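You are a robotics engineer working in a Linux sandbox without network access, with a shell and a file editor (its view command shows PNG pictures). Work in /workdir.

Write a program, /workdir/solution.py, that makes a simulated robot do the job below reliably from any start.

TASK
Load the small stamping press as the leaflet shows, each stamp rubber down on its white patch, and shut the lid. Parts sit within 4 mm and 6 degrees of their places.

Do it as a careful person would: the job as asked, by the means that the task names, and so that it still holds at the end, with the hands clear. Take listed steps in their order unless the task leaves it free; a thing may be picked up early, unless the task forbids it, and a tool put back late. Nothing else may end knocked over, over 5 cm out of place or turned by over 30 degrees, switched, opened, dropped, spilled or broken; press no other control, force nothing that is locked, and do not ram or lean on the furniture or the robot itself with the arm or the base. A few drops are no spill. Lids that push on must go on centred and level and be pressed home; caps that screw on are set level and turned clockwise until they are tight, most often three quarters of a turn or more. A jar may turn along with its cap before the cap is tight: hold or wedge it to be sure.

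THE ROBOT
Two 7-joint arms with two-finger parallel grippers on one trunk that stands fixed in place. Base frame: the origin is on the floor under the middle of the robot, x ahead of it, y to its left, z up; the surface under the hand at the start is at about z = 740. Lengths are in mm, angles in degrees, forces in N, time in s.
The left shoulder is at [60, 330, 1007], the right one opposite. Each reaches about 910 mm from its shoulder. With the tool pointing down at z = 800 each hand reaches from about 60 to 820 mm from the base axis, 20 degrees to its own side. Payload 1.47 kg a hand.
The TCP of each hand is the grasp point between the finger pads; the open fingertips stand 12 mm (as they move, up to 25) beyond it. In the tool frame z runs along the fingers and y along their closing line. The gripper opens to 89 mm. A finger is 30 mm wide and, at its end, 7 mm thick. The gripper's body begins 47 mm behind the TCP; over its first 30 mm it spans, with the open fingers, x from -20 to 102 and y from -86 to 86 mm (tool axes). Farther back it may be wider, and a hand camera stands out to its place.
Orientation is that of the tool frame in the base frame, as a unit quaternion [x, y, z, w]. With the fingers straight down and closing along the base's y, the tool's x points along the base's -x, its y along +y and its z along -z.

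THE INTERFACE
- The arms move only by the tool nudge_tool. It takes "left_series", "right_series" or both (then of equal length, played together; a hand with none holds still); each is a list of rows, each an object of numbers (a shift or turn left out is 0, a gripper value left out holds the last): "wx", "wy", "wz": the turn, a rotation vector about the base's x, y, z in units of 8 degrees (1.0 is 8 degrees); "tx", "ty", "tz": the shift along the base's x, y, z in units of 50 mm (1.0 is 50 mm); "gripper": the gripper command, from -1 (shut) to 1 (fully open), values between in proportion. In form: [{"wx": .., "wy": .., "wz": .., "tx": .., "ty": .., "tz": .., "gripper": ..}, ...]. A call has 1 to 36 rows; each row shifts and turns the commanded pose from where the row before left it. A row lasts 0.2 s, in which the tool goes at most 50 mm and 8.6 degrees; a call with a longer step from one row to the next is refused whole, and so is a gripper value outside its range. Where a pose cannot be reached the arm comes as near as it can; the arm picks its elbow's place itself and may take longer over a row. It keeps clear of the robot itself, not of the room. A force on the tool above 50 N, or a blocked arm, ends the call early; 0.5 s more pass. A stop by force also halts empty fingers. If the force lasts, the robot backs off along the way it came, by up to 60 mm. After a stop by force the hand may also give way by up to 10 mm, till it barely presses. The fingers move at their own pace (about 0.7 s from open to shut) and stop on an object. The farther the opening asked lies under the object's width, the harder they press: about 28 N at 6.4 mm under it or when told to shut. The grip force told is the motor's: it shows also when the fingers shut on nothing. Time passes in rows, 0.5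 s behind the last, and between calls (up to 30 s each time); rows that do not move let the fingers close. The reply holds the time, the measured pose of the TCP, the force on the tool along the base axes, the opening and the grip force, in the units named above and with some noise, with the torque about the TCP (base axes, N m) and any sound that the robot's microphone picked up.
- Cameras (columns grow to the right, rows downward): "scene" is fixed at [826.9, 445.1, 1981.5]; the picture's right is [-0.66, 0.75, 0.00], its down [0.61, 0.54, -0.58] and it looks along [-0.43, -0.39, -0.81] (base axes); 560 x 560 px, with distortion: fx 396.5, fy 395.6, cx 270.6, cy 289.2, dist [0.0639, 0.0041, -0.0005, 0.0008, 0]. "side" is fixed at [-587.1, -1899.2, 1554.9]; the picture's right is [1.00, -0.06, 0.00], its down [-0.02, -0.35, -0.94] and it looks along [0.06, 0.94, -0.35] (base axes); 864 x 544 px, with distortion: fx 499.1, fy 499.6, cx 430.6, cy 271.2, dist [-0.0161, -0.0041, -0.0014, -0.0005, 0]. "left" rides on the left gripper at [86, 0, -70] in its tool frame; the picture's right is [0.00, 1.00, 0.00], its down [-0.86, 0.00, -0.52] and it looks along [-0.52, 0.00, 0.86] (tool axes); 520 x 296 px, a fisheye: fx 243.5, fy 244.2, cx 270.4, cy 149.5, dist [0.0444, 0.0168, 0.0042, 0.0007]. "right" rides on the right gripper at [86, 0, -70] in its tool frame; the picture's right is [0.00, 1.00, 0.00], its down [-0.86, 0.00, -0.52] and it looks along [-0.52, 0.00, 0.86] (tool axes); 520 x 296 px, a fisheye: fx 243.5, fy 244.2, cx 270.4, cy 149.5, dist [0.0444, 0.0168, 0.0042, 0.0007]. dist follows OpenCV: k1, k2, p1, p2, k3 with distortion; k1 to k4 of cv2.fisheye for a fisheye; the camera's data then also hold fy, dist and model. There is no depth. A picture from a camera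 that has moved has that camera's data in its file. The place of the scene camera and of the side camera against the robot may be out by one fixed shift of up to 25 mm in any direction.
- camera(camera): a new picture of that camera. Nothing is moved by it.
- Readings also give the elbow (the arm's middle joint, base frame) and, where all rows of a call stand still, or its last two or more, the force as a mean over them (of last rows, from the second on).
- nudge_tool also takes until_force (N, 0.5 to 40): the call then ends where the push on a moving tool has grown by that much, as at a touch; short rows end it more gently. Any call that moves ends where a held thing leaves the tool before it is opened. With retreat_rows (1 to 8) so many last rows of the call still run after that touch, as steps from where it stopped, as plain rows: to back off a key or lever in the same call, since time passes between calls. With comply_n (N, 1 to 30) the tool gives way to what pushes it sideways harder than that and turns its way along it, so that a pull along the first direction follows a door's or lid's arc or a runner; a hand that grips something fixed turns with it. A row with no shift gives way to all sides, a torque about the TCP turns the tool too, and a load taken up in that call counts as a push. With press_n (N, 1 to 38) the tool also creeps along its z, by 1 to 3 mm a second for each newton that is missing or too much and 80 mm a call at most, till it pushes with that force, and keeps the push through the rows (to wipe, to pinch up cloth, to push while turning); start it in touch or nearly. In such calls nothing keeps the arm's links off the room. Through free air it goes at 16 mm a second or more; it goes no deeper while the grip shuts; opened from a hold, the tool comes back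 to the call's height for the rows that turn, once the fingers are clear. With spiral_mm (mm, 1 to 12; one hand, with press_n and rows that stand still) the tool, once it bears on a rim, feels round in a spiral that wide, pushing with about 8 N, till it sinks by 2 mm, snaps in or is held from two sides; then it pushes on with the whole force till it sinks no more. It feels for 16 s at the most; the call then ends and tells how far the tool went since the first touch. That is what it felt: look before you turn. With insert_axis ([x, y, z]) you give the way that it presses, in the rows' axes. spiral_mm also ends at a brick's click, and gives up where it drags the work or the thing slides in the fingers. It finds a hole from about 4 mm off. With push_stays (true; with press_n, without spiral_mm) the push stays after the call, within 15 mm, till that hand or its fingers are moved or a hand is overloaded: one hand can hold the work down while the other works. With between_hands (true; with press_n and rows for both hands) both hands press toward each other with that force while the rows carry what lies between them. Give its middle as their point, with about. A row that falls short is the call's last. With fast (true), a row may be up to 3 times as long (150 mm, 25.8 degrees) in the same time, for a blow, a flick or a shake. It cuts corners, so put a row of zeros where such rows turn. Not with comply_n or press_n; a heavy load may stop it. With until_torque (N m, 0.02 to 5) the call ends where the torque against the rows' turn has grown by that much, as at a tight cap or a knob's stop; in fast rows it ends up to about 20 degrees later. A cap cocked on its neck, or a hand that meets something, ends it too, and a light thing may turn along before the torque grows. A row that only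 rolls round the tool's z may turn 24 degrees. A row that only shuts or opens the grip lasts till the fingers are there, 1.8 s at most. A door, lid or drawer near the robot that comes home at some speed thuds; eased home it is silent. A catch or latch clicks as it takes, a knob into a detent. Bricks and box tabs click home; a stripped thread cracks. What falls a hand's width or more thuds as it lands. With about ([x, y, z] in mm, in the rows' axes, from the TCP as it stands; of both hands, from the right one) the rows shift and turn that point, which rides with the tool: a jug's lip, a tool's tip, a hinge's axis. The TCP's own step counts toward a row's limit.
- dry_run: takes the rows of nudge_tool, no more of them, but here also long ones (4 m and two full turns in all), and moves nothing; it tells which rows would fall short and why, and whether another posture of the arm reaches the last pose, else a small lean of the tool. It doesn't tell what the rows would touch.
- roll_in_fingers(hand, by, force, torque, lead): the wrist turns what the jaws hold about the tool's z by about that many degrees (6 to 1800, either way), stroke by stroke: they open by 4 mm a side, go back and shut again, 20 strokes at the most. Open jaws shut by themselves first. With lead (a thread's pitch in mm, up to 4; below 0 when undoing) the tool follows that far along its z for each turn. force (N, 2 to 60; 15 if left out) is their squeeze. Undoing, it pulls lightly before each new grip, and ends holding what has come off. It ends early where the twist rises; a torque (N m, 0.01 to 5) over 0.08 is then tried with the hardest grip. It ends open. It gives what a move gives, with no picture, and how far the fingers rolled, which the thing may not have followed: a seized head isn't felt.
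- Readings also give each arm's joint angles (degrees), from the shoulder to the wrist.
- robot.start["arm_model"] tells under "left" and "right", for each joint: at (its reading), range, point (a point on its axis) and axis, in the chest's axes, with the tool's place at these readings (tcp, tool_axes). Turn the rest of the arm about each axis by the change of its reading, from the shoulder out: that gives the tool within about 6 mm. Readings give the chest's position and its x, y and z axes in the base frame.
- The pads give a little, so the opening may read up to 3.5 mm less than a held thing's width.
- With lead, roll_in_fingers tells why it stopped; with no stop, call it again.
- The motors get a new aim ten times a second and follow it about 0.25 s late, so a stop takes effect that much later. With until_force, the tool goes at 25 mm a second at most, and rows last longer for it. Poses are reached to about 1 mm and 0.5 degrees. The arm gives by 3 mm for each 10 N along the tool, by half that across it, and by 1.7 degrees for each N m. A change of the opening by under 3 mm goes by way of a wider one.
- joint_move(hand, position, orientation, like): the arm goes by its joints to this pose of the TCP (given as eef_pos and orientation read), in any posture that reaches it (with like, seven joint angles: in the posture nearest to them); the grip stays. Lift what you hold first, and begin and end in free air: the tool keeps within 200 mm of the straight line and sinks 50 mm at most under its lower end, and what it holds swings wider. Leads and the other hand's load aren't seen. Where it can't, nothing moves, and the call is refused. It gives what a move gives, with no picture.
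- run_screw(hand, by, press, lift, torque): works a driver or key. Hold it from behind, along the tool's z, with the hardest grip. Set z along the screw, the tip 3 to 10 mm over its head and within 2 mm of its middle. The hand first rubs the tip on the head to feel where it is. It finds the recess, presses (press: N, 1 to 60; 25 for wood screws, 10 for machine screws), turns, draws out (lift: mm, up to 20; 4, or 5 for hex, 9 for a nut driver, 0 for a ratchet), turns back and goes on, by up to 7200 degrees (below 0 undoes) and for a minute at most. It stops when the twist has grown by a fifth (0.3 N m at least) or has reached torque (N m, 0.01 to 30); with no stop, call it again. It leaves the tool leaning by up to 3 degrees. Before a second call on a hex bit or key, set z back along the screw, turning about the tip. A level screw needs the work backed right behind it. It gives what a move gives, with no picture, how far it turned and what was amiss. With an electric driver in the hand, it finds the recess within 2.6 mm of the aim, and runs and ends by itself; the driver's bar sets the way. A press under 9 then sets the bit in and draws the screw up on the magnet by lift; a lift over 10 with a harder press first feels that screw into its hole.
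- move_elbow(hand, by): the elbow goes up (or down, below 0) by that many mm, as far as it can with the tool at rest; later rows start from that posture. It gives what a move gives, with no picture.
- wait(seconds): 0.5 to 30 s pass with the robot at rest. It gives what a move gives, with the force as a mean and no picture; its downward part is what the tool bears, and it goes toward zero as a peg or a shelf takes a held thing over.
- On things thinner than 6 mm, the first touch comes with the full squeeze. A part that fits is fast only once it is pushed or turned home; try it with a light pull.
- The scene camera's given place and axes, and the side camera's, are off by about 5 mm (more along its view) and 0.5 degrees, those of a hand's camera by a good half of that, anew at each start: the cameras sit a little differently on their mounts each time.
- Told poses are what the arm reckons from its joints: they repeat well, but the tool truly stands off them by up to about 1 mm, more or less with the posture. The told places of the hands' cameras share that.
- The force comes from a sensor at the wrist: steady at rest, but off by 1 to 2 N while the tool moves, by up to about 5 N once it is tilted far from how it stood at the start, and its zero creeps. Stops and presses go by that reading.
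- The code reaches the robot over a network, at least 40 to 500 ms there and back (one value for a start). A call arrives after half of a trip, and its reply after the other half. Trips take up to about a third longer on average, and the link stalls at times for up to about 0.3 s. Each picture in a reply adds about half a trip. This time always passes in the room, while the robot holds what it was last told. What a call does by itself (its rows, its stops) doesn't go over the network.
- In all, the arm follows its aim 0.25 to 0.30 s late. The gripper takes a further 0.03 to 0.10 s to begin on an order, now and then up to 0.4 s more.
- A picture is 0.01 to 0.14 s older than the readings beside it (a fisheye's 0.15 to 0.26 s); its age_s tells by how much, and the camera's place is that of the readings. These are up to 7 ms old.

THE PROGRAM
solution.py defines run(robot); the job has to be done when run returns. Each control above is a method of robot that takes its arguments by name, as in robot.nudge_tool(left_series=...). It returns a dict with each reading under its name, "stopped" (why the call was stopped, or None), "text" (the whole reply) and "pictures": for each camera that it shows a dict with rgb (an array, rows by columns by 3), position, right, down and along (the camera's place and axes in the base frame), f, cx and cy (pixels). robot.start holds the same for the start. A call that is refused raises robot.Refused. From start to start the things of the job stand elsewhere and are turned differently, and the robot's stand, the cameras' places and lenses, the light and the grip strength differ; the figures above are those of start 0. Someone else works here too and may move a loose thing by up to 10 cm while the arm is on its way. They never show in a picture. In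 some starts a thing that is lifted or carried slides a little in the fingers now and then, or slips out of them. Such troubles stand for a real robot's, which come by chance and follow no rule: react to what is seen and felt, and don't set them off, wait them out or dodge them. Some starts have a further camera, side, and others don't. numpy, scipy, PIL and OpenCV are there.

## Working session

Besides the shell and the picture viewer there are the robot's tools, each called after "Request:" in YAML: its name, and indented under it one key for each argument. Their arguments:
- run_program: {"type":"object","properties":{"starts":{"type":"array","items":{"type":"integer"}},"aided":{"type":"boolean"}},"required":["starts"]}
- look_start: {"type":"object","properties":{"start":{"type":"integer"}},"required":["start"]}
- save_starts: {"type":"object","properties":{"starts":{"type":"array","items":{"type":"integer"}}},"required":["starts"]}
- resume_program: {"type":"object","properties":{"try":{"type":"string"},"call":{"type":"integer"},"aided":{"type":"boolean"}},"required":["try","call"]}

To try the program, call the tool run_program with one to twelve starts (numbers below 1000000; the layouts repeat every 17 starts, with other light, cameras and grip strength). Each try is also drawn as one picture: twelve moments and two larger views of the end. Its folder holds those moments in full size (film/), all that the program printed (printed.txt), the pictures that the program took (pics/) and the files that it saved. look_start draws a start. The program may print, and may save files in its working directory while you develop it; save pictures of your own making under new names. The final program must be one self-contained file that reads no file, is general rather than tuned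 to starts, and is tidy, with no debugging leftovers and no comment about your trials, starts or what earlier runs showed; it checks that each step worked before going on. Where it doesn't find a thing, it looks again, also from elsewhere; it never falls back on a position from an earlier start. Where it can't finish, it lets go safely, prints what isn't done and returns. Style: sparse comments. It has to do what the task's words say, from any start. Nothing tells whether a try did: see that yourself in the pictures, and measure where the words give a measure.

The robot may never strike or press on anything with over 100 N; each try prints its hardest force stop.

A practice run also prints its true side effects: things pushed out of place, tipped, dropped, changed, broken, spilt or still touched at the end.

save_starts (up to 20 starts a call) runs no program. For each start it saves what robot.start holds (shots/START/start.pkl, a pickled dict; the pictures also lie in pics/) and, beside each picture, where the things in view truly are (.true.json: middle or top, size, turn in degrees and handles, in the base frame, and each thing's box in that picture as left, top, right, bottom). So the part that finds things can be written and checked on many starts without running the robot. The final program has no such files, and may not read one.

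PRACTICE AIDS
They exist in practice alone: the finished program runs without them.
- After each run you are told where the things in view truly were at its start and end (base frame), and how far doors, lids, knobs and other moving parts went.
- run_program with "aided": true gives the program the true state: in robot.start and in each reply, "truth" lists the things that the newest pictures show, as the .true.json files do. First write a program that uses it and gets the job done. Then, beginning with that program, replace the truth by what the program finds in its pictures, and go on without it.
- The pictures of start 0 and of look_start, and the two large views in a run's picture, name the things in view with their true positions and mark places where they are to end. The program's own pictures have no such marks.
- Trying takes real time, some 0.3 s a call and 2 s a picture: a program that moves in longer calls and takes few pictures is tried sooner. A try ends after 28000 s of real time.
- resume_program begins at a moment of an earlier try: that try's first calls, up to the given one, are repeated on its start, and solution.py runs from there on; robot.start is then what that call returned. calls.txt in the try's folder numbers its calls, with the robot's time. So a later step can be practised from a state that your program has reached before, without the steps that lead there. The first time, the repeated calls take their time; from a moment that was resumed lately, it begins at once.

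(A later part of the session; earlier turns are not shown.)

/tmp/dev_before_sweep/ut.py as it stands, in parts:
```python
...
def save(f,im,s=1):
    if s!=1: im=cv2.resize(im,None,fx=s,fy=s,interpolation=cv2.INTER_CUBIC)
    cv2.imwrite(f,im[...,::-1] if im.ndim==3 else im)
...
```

```bash
cd /workdir; cat dev/j2.py; python3 dev/j2.py <<'E'
1159;501 -25 129;510 -75 -51;466 -41 -66;505 -9 -51;563 -48 -30;542 -21 -51;572 7 -51;442 -64 129;454 -9 39;524 47 -141;476 -106 -51;528 -30 129;504 -28 129;503 -27 129
1160;578 -95 160;610 -134 -20;558 -129 -35;573 -80 -20;643 -83 1;611 -71 -19;621 -31 -20;559 -22 -110;600 -177 161;530 -107 -109;547 -159 -19;604 -86 160;582 -98 160;581 -96 160
1161;678 -73 -90;703 -29 90;715 -82 75;666 -82 90;644 -16 110;644 -50 90;603 -54 90;749 -25 90;748 -78 90;616 -115 0;705 -115 180;661 -51 -90;678 -69 -90;678 -69 -90
1162;550 -2 92;528 -46 -88;513 5 -103;563 8 -88;587 -57 -68;585 -22 -88;628 -18 -88;521 41 -178;611 43 2;480 3 92;482 -52 92;569 -22 92;550 -6 92;550 -6 92
1163;608 -34 171;646 -65 -8;594 -69 -24;601 -21 -8;669 -9 12;635 -4 -9;638 37 -8;589 -102 172;644 -110 -9;562 -56 81;575 33 82;632 -20 171;612 -35 171;611 -36 171
1164;524 -30 114;519 -81 -65;486 -38 -80;531 -17 -65;578 -68 -45;564 -37 -65;601 -17 -65;564 34 -155;457 -52 -66;479 -101 114;482 -3 24;549 -43 114;525 -34 114;524 -33 114
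1165;555 66 -73;566 113 107;593 68 92;545 52 107;505 109 128;516 77 107;476 62 107;505 5 -163;623 80 107;609 133 107;594 32 -163;531 81 -73;554 70 -73;553 68 -73
1166;406 1 80;375 -37 -100;371 14 -114;421 7 -100;430 -61 -80;437 -27 -100;478 -31 -100;390 47 -10;330 -33 -100;476 32 170;338 20 80;420 -23 80;406 -3 80;406 -3 80
1167;587 -175 165;622 -210 -15;569 -209 -30;580 -162 -15;650 -158 5;616 -149 -15;625 -107 -15;539 -188 75;562 -103 74;563 -243 -15;614 -256 -15;612 -164 165;591 -177 165;589 -176 165
1168;604 -25 148;628 -69 -32;578 -54 -46;602 -10 -30;669 -26 -9;640 -9 -31;660 29 -31;607 -110 -31;600 50 59;554 -26 -122;561 -81 149;631 -21 148;607 -28 148;606 -27 148
1169;589 -37 122;592 -87 -58;554 -50 -73;595 -22 -59;647 -68 -38;630 -38 -58;663 -13 -58;619 33 -148;542 -16 32;525 -69 -58;554 -112 122;615 -46 122;592 -40 122;591 -39 122
1170;517 -57 107;506 -105 -73;479 -60 -88;525 -45 -74;566 -101 -53;555 -66 -73;595 -53 -73;564 2 -163;479 -24 17;447 -70 107;462 -122 106;540 -72 107;518 -61 107;517 -60 107
E
cmp solution.py /tmp/solution_final_g.py && cmp solution.py runs/121_start1170/solution.py && echo same
```

```text
"""rows: start; press; daisy; butterfly; star; leaf; heart; greeting; 4 magnets; card; grid; pad  (x y yaw each)"""
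import sys; sys.path.insert(0,'dev'); from judge import *
N=['small stamping press','daisy','butterfly','star','leaf','heart','greeting']+['teal']*4+['lilac','grid','foam']; Zs=[749]+[754]*6+[753]*4+[750,749,746]
for l in sys.stdin:
    f=l.strip().split(';')
    if len(f)>2: print(f[0],judge('; '.join(f'{n} middle [{v.split()[0]}, {v.split()[1]}, {z}], turned {v.split()[2]}' for n,z,v in zip(N,Zs,f[1:]))))
1159 fo0.7 gr0.8 li0.6 te1.4 te1.6 te0.7 te0.2 st0.4 bu1.7 da1.2 gr1.1 le0.3 he0.3  worst 1.7 mm 1 deg
1160 fo0.3 gr1.9 li0.7 te1.3 te1.8 te0.9 te1.6 st0.4 bu1.7 da1.3 gr1.7 le0.5 he0.6  worst 1.9 mm 1 deg
1161 fo0.5 gr0.5 li1.1 te2.1 te2.7 te0.5 te1.1 st1.1 bu1.1 da0.9 gr1.3 le0.3 he0.7  worst 2.7 mm 0 deg
1162 fo0.5 gr0.5 li0.9 te0.7 te0.8 te2.5 te1.4 st0.6 bu0.7 da0.9 gr1.2 le1.2 he1.2  worst 2.5 mm 0 deg
1163 fo1.5 gr0.7 li0.4 te0.4 te1.3 te2.0 te2.5 st1.3 bu0.7 da1.0 gr1.7 le0.5 he0.6  worst 2.5 mm 1 deg
1164 fo1.4 gr0.9 li0.7 te1.4 te1.2 te0.5 te0.8 st1.3 bu0.7 da1.6 gr0.7 le0.0 he0.7  worst 1.6 mm 1 deg
1165 fo1.7 gr0.7 li0.6 te2.4 te1.0 te2.4 te3.5 st1.1 bu1.4 da1.6 gr0.4 le1.7 he0.5  worst 3.5 mm 1 deg
1166 fo0.8 gr0.8 li0.3 te0.8 te1.4 te3.4 te1.3 st1.6 bu1.3 da0.7 gr0.3 le0.5 he1.1  worst 3.4 mm 1 deg
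1167 fo1.4 gr1.3 li0.9 te2.3 te3.5 te2.5 te1.3 st2.1 bu0.7 da0.6 gr0.8 le1.2 he2.0  worst 3.5 mm 1 deg
1168 fo1.0 gr1.1 li0.8 te1.5 te1.5 te0.5 te2.2 st1.1 bu1.6 da0.4 gr0.9 le1.1/y3 he1.7  worst 2.2 mm 3 deg
1169 fo1.0 gr1.1 li0.7 te2.5 te2.3 te2.1 te2.0 st0.4 bu0.8 da0.8 gr0.9 le1.2 he0.2  worst 2.5 mm 1 deg
1170 fo1.1 gr0.7 li0.6 te3.0 te1.8 te1.2 te1.4 st1.7 bu0.4 da0.6 gr0.6 le0.3 he2.7  worst 3.0 mm 1 deg
same
```

```bash
cd /workdir; python3 - <<'E'
from PIL import Image, ImageDraw
import glob,re
W=Image.new('RGB',(520*3,296*4))
for i,s in enumerate(range(1159,1171)):
    fs=sorted(glob.glob(f'runs/121_start{s}/pics/*.png'),key=lambda f:int(re.findall(r'/(\d+)_',f)[-1]))
    im=Image.open(fs[-1]).convert('RGB'); ImageDraw.Draw(im).text((5,5),f"{s} {fs[-1].split('/')[-1]}",fill=(255,0,0))
    W.paste(im,(520*(i%3),296*(i//3)))
W.save('/tmp/ends.png')
E
```

```text
(no output)
```

View /tmp/ends.png

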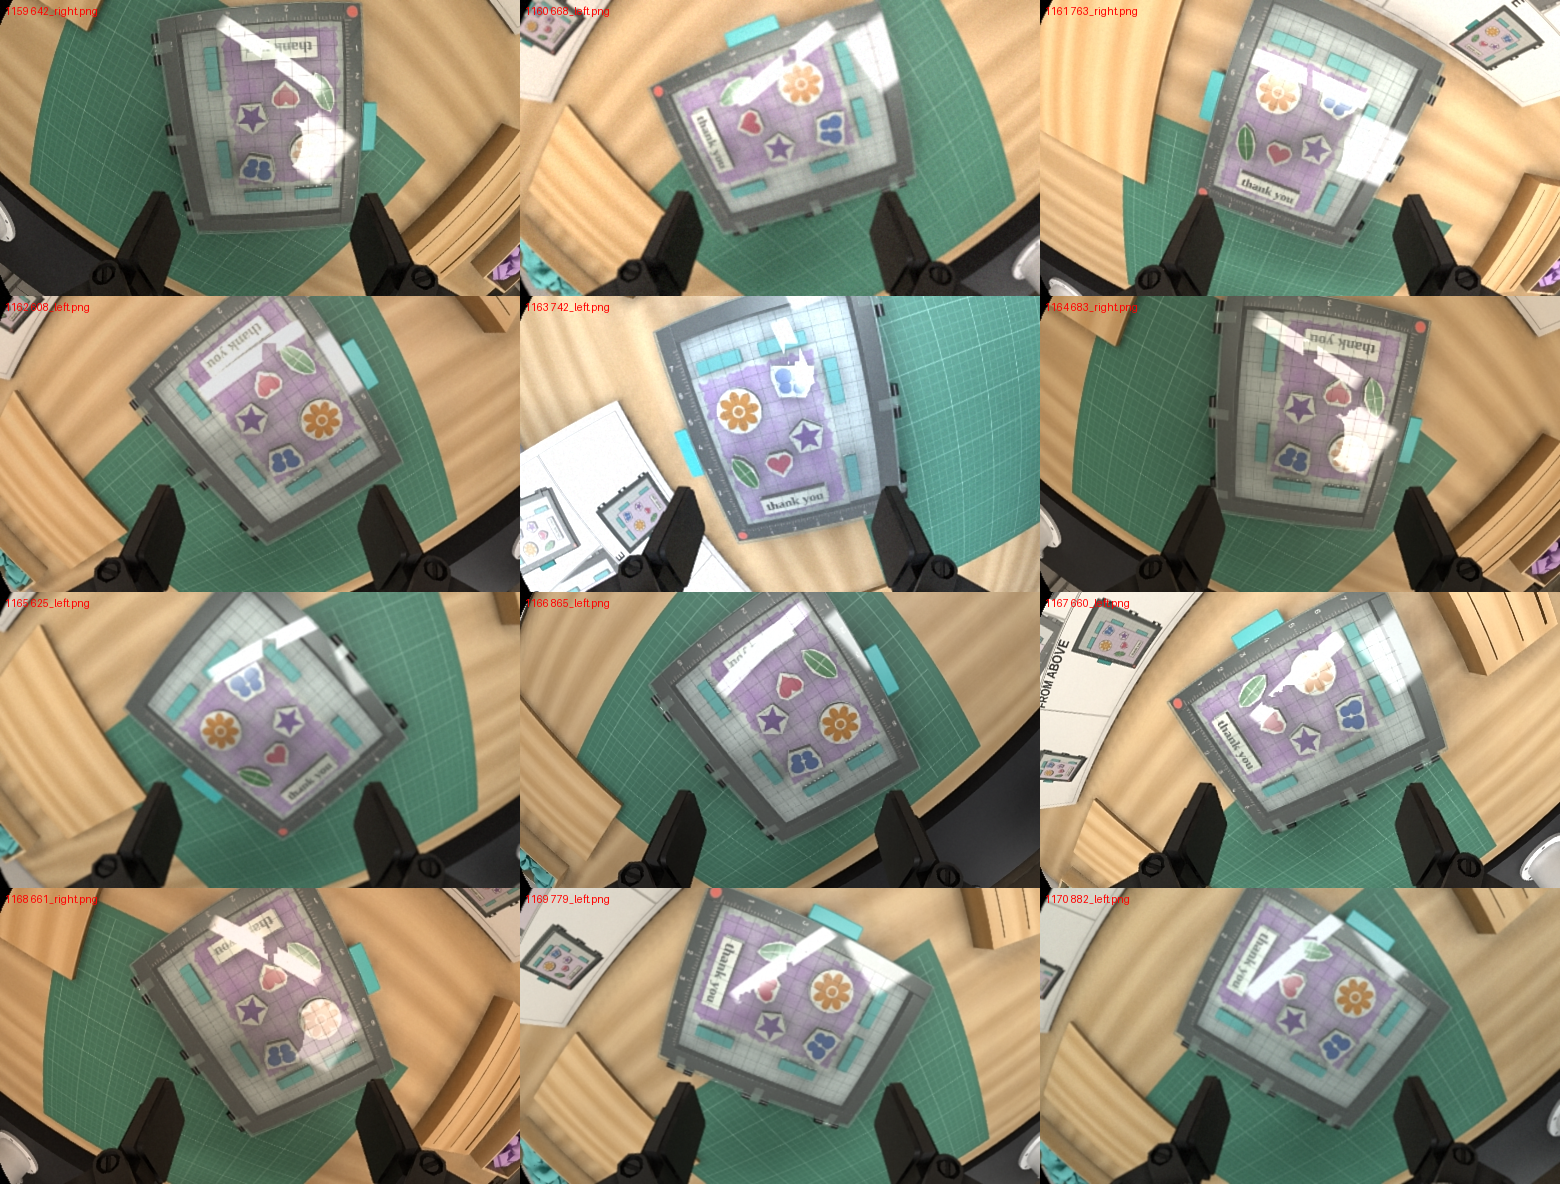

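View /workdir/runs/121_start1170/film.png

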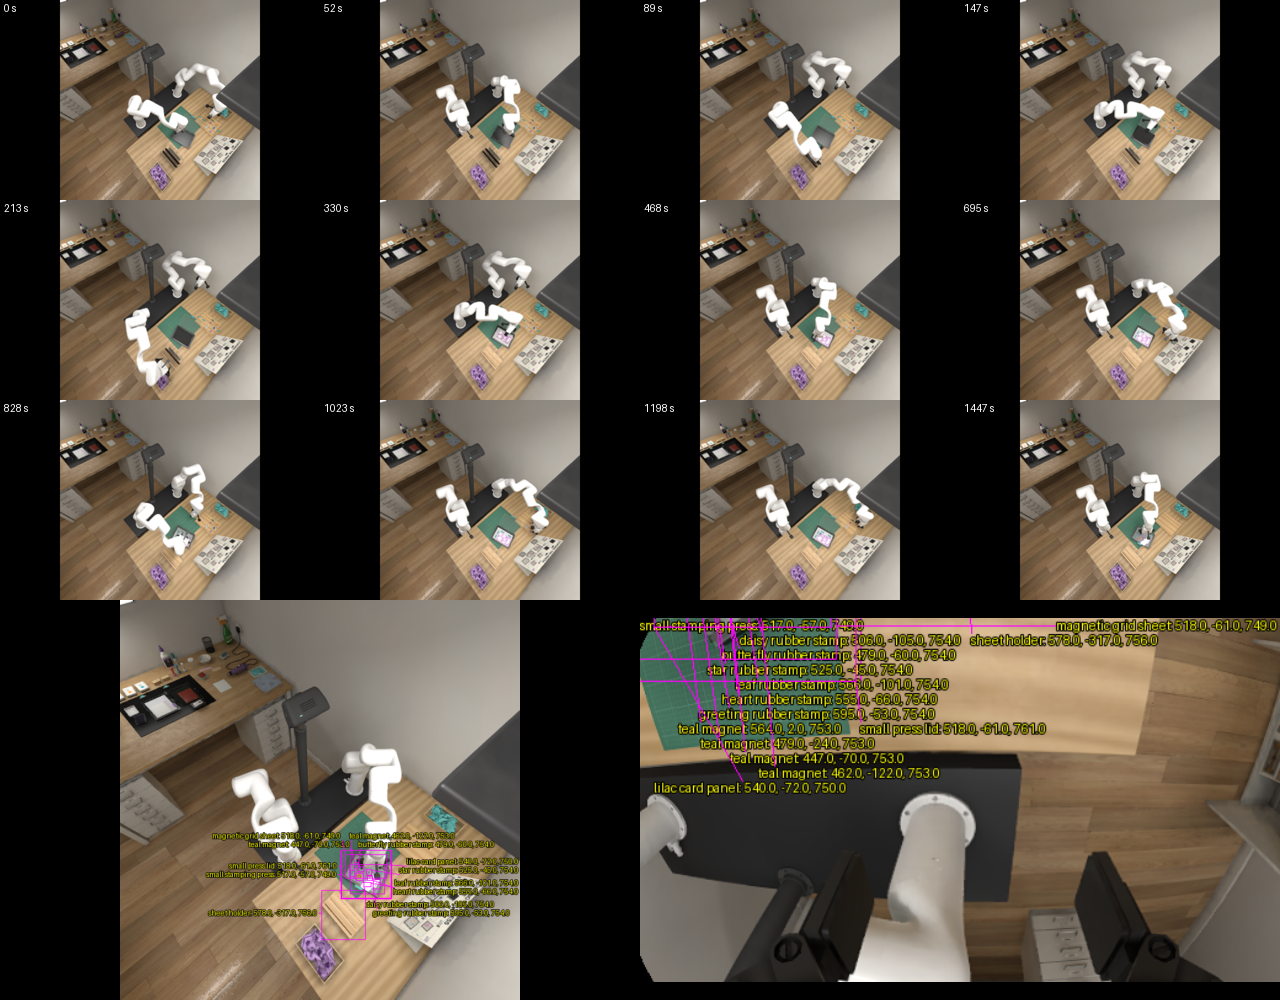

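```bash
cd /workdir; python3 - <<'E'
import re,glob
for s in range(1159,1171):
    C=[l.split() for l in open(f'runs/121_start{s}/calls.txt')]
    pics=sorted((int(re.findall(r'/(\d+)_',f)[-1]),f) for f in glob.glob(f'runs/121_start{s}/pics/*.png') if '/000_' not in f)
    cams=[i for i,c in enumerate(C) if c[3]=='camera']
    assert len(cams)==len(pics)
    out=[]
    for k,(a,b) in enumerate(zip(cams,cams[1:])):
        seg=''.join(c[3][0] for c in C[a+1:b]); n=len(seg)-len(seg.lstrip('n'))
        if n>=5 and float(C[a][1])>330: out.append(f"{pics[k][0]}:{n}{'J' if 'j' in seg else ''}")
    print(s,' '.join(out))
E
```

```text
1159 248:7 258:8 279:7 289:11 329:17J 357:7 367:9 389:7 399:6 429:7 438:9 460:7 470:7 490:10 503:9 524:7 534:9 555:7 565:9 586:7 596:9 629:9J
1160 264:7 274:9 296:7 306:11 330:10 342:10 365:7 375:11 403:10 415:9 444:17 474:9 486:10 515:7 524:10 547:10 559:9 581:10 593:6 612:7 621:9 650:13J
1161 241:8 252:11 294:16J 324:10 337:6 356:16J 383:10 396:11 420:16J 448:16J 478:7 488:10 515:7 525:9 546:18J 576:7 586:7 612:7 622:9 643:8 654:7 673:7 682:9 704:7 713:9 749:9J
1162 241:7 251:11 275:10 288:11 312:10 324:11 350:7 359:11 387:7 397:7 418:10 430:8 452:7 462:10 485:10 498:9 520:8 530:9 552:7 561:9 593:10J
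1163 210:14J 253:7 263:11 287:10 300:11 324:8 334:11 373:7J 398:19J 467:8 477:7 501:7 510:8 537:7 546:6 565:7 574:9 596:8 606:9 628:10 640:9 668:10 680:9 724:10J
1164 245:10 258:11 282:10 295:11 319:7 329:11 353:7 362:10 396:16J 427:7 436:11 465:7 475:9 496:7 506:9 529:8 539:9 562:7 571:9 593:10 605:9 627:7 636:7 664:14J
1165 220:10 233:11 264:8 275:11 299:17J 327:7 337:8 364:7 374:11 402:10 414:9 436:10 448:10 471:10 484:9 512:7 521:6 540:8 550:9 572:8 582:9 611:9J
1166 238:7J 280:7 289:9 317:7J 342:16J 369:18J 398:14J 453:7 462:11 493:7 503:9 530:16J 568:7 577:11 602:10 614:11 655:8 665:8 686:7 695:9 723:7 732:9 754:8 764:9 785:10 798:9 820:7 829:8 851:10J
1167 252:7 262:11 286:16J 315:7 324:11 356:8 366:9 388:7 398:11 440:7 450:9 473:7 482:10 511:8 521:7 542:7 551:9 574:10 586:9 610:7 619:9 645:10J
1168 240:10 253:11 277:10 290:11 314:21J 348:7 357:10 381:10 394:11 422:7 431:9 454:9 465:8 487:10 500:9 544:10 557:6 575:7 584:9 606:10 618:9 645:11J
1169 239:14J 282:8 293:11 333:7J 352:16J 380:10 393:10 416:7 426:11 450:13J 476:7 485:11 526:9 538:7 557:8 568:11 592:7 602:9 623:10 636:9 657:7 667:8 687:8J 728:8 738:9 764:10J
1170 264:10 277:11 301:10 314:11 355:19J 385:7 395:11 462:7J 486:16J 571:10 583:11 611:11J 655:10 667:10 690:7 699:10 722:7 732:9 754:10 766:8 787:7 796:9 818:7 827:9 868:10J
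```

```bash
cd /workdir; python3 - <<'E'
from PIL import Image, ImageDraw
import glob,re
rows=[(1163,373),(1166,238),(1166,317),(1169,333),(1169,687),(1170,462),(1170,611),(1161,643)]
w,h=312,178
W=Image.new('RGB',(w*6,h*len(rows)))
for r,(s,n) in enumerate(rows):
    pics=sorted((int(re.findall(r'/(\d+)_',f)[-1]),f) for f in glob.glob(f'runs/121_start{s}/pics/*.png'))
    k=[p[0] for p in pics].index(n)
    for c,(m,f) in enumerate(pics[k:k+6]):
        im=Image.open(f).convert('RGB').resize((w,h),Image.LANCZOS); ImageDraw.Draw(im).text((3,3),f"{s} {m}",fill=(255,0,0)); W.paste(im,(w*c,h*r))
W.save('/tmp/slips.png')
E
```

```text
(no output)
```

View /tmp/slips.png

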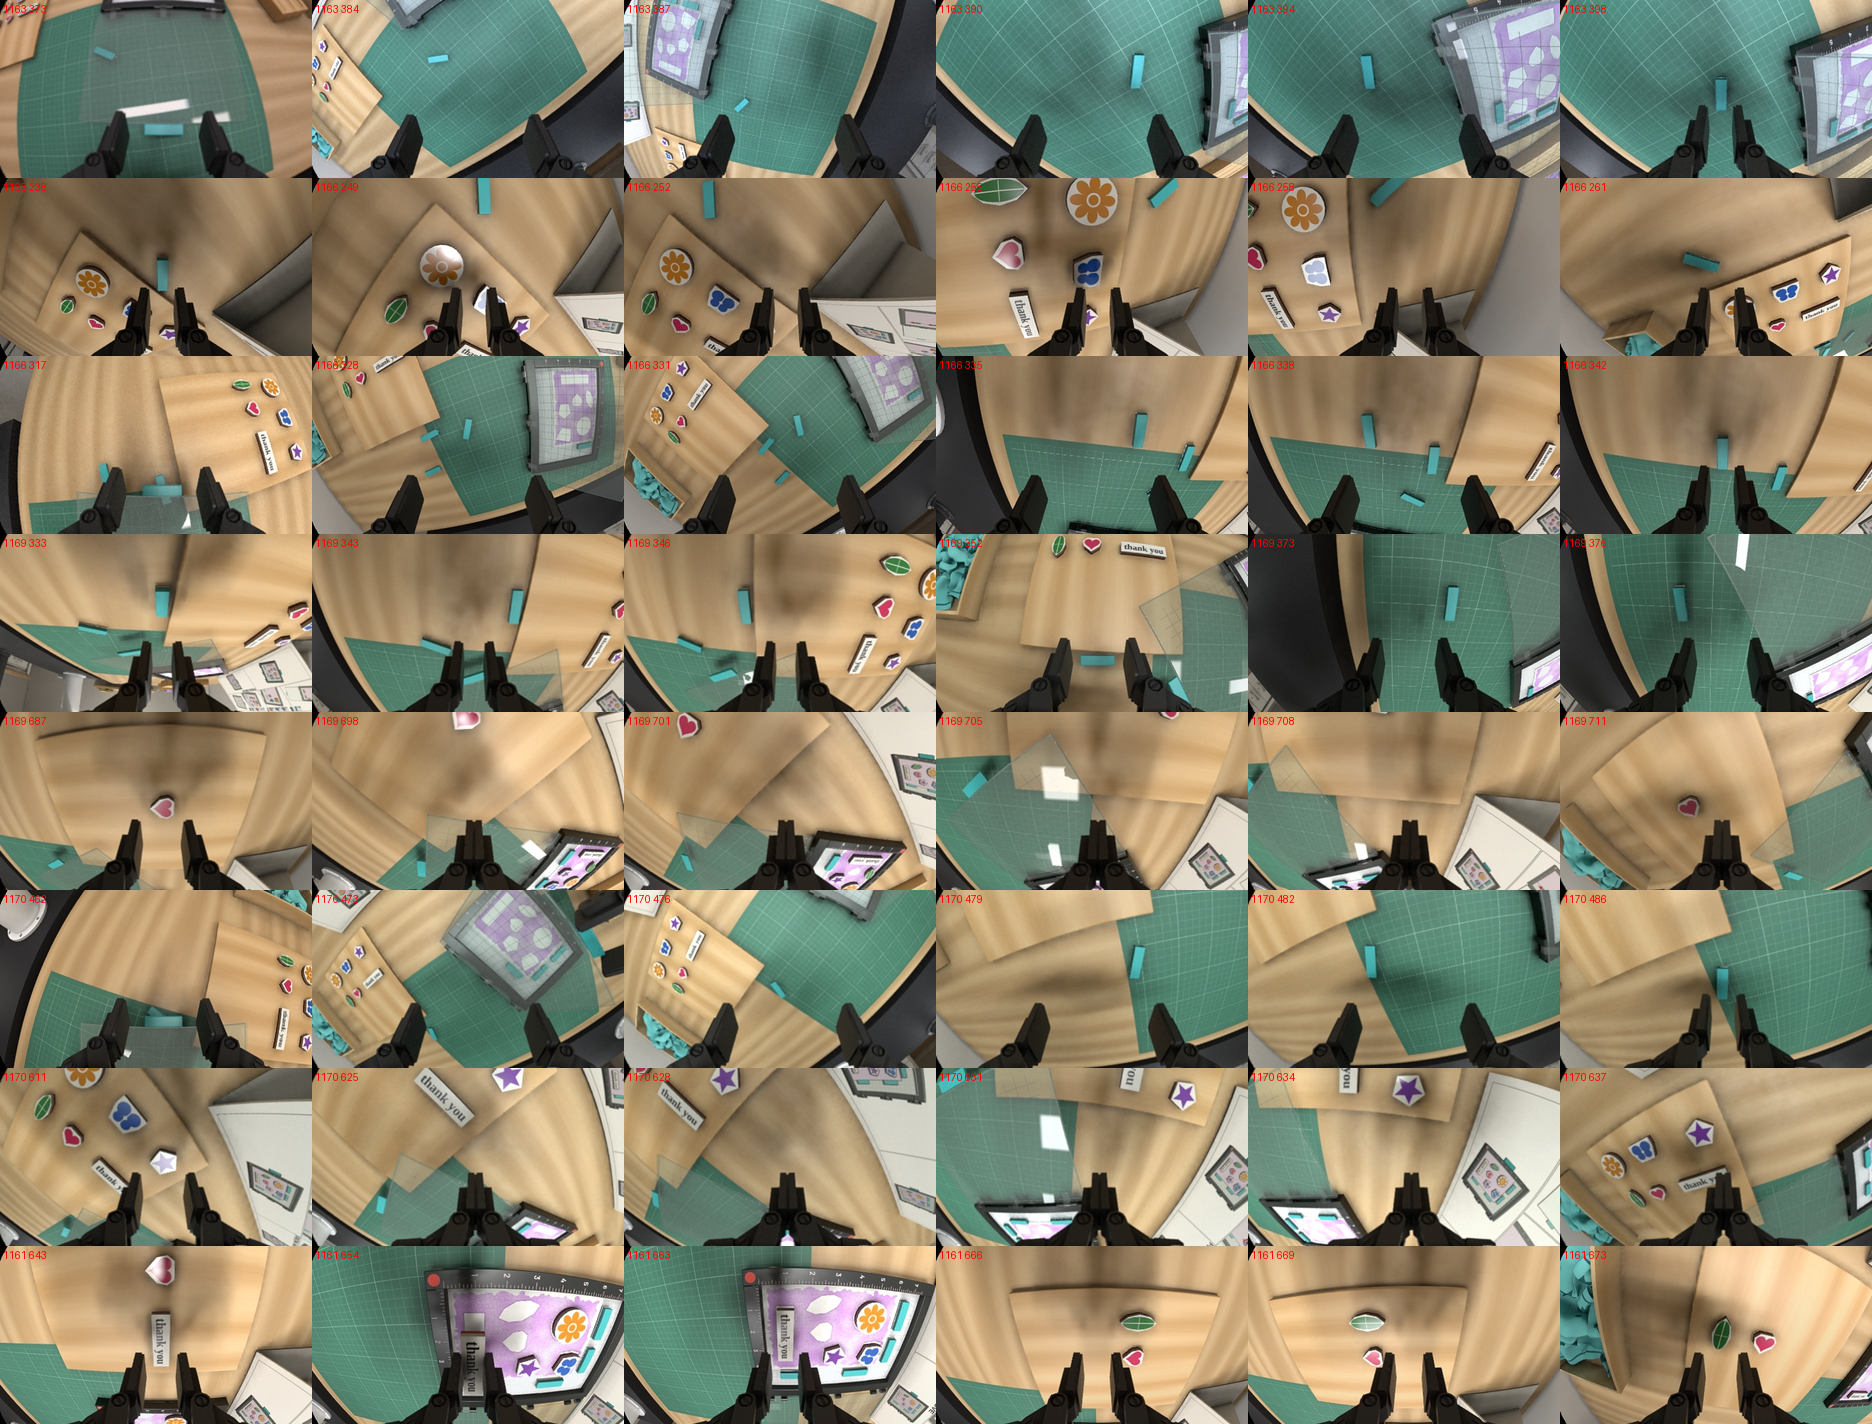

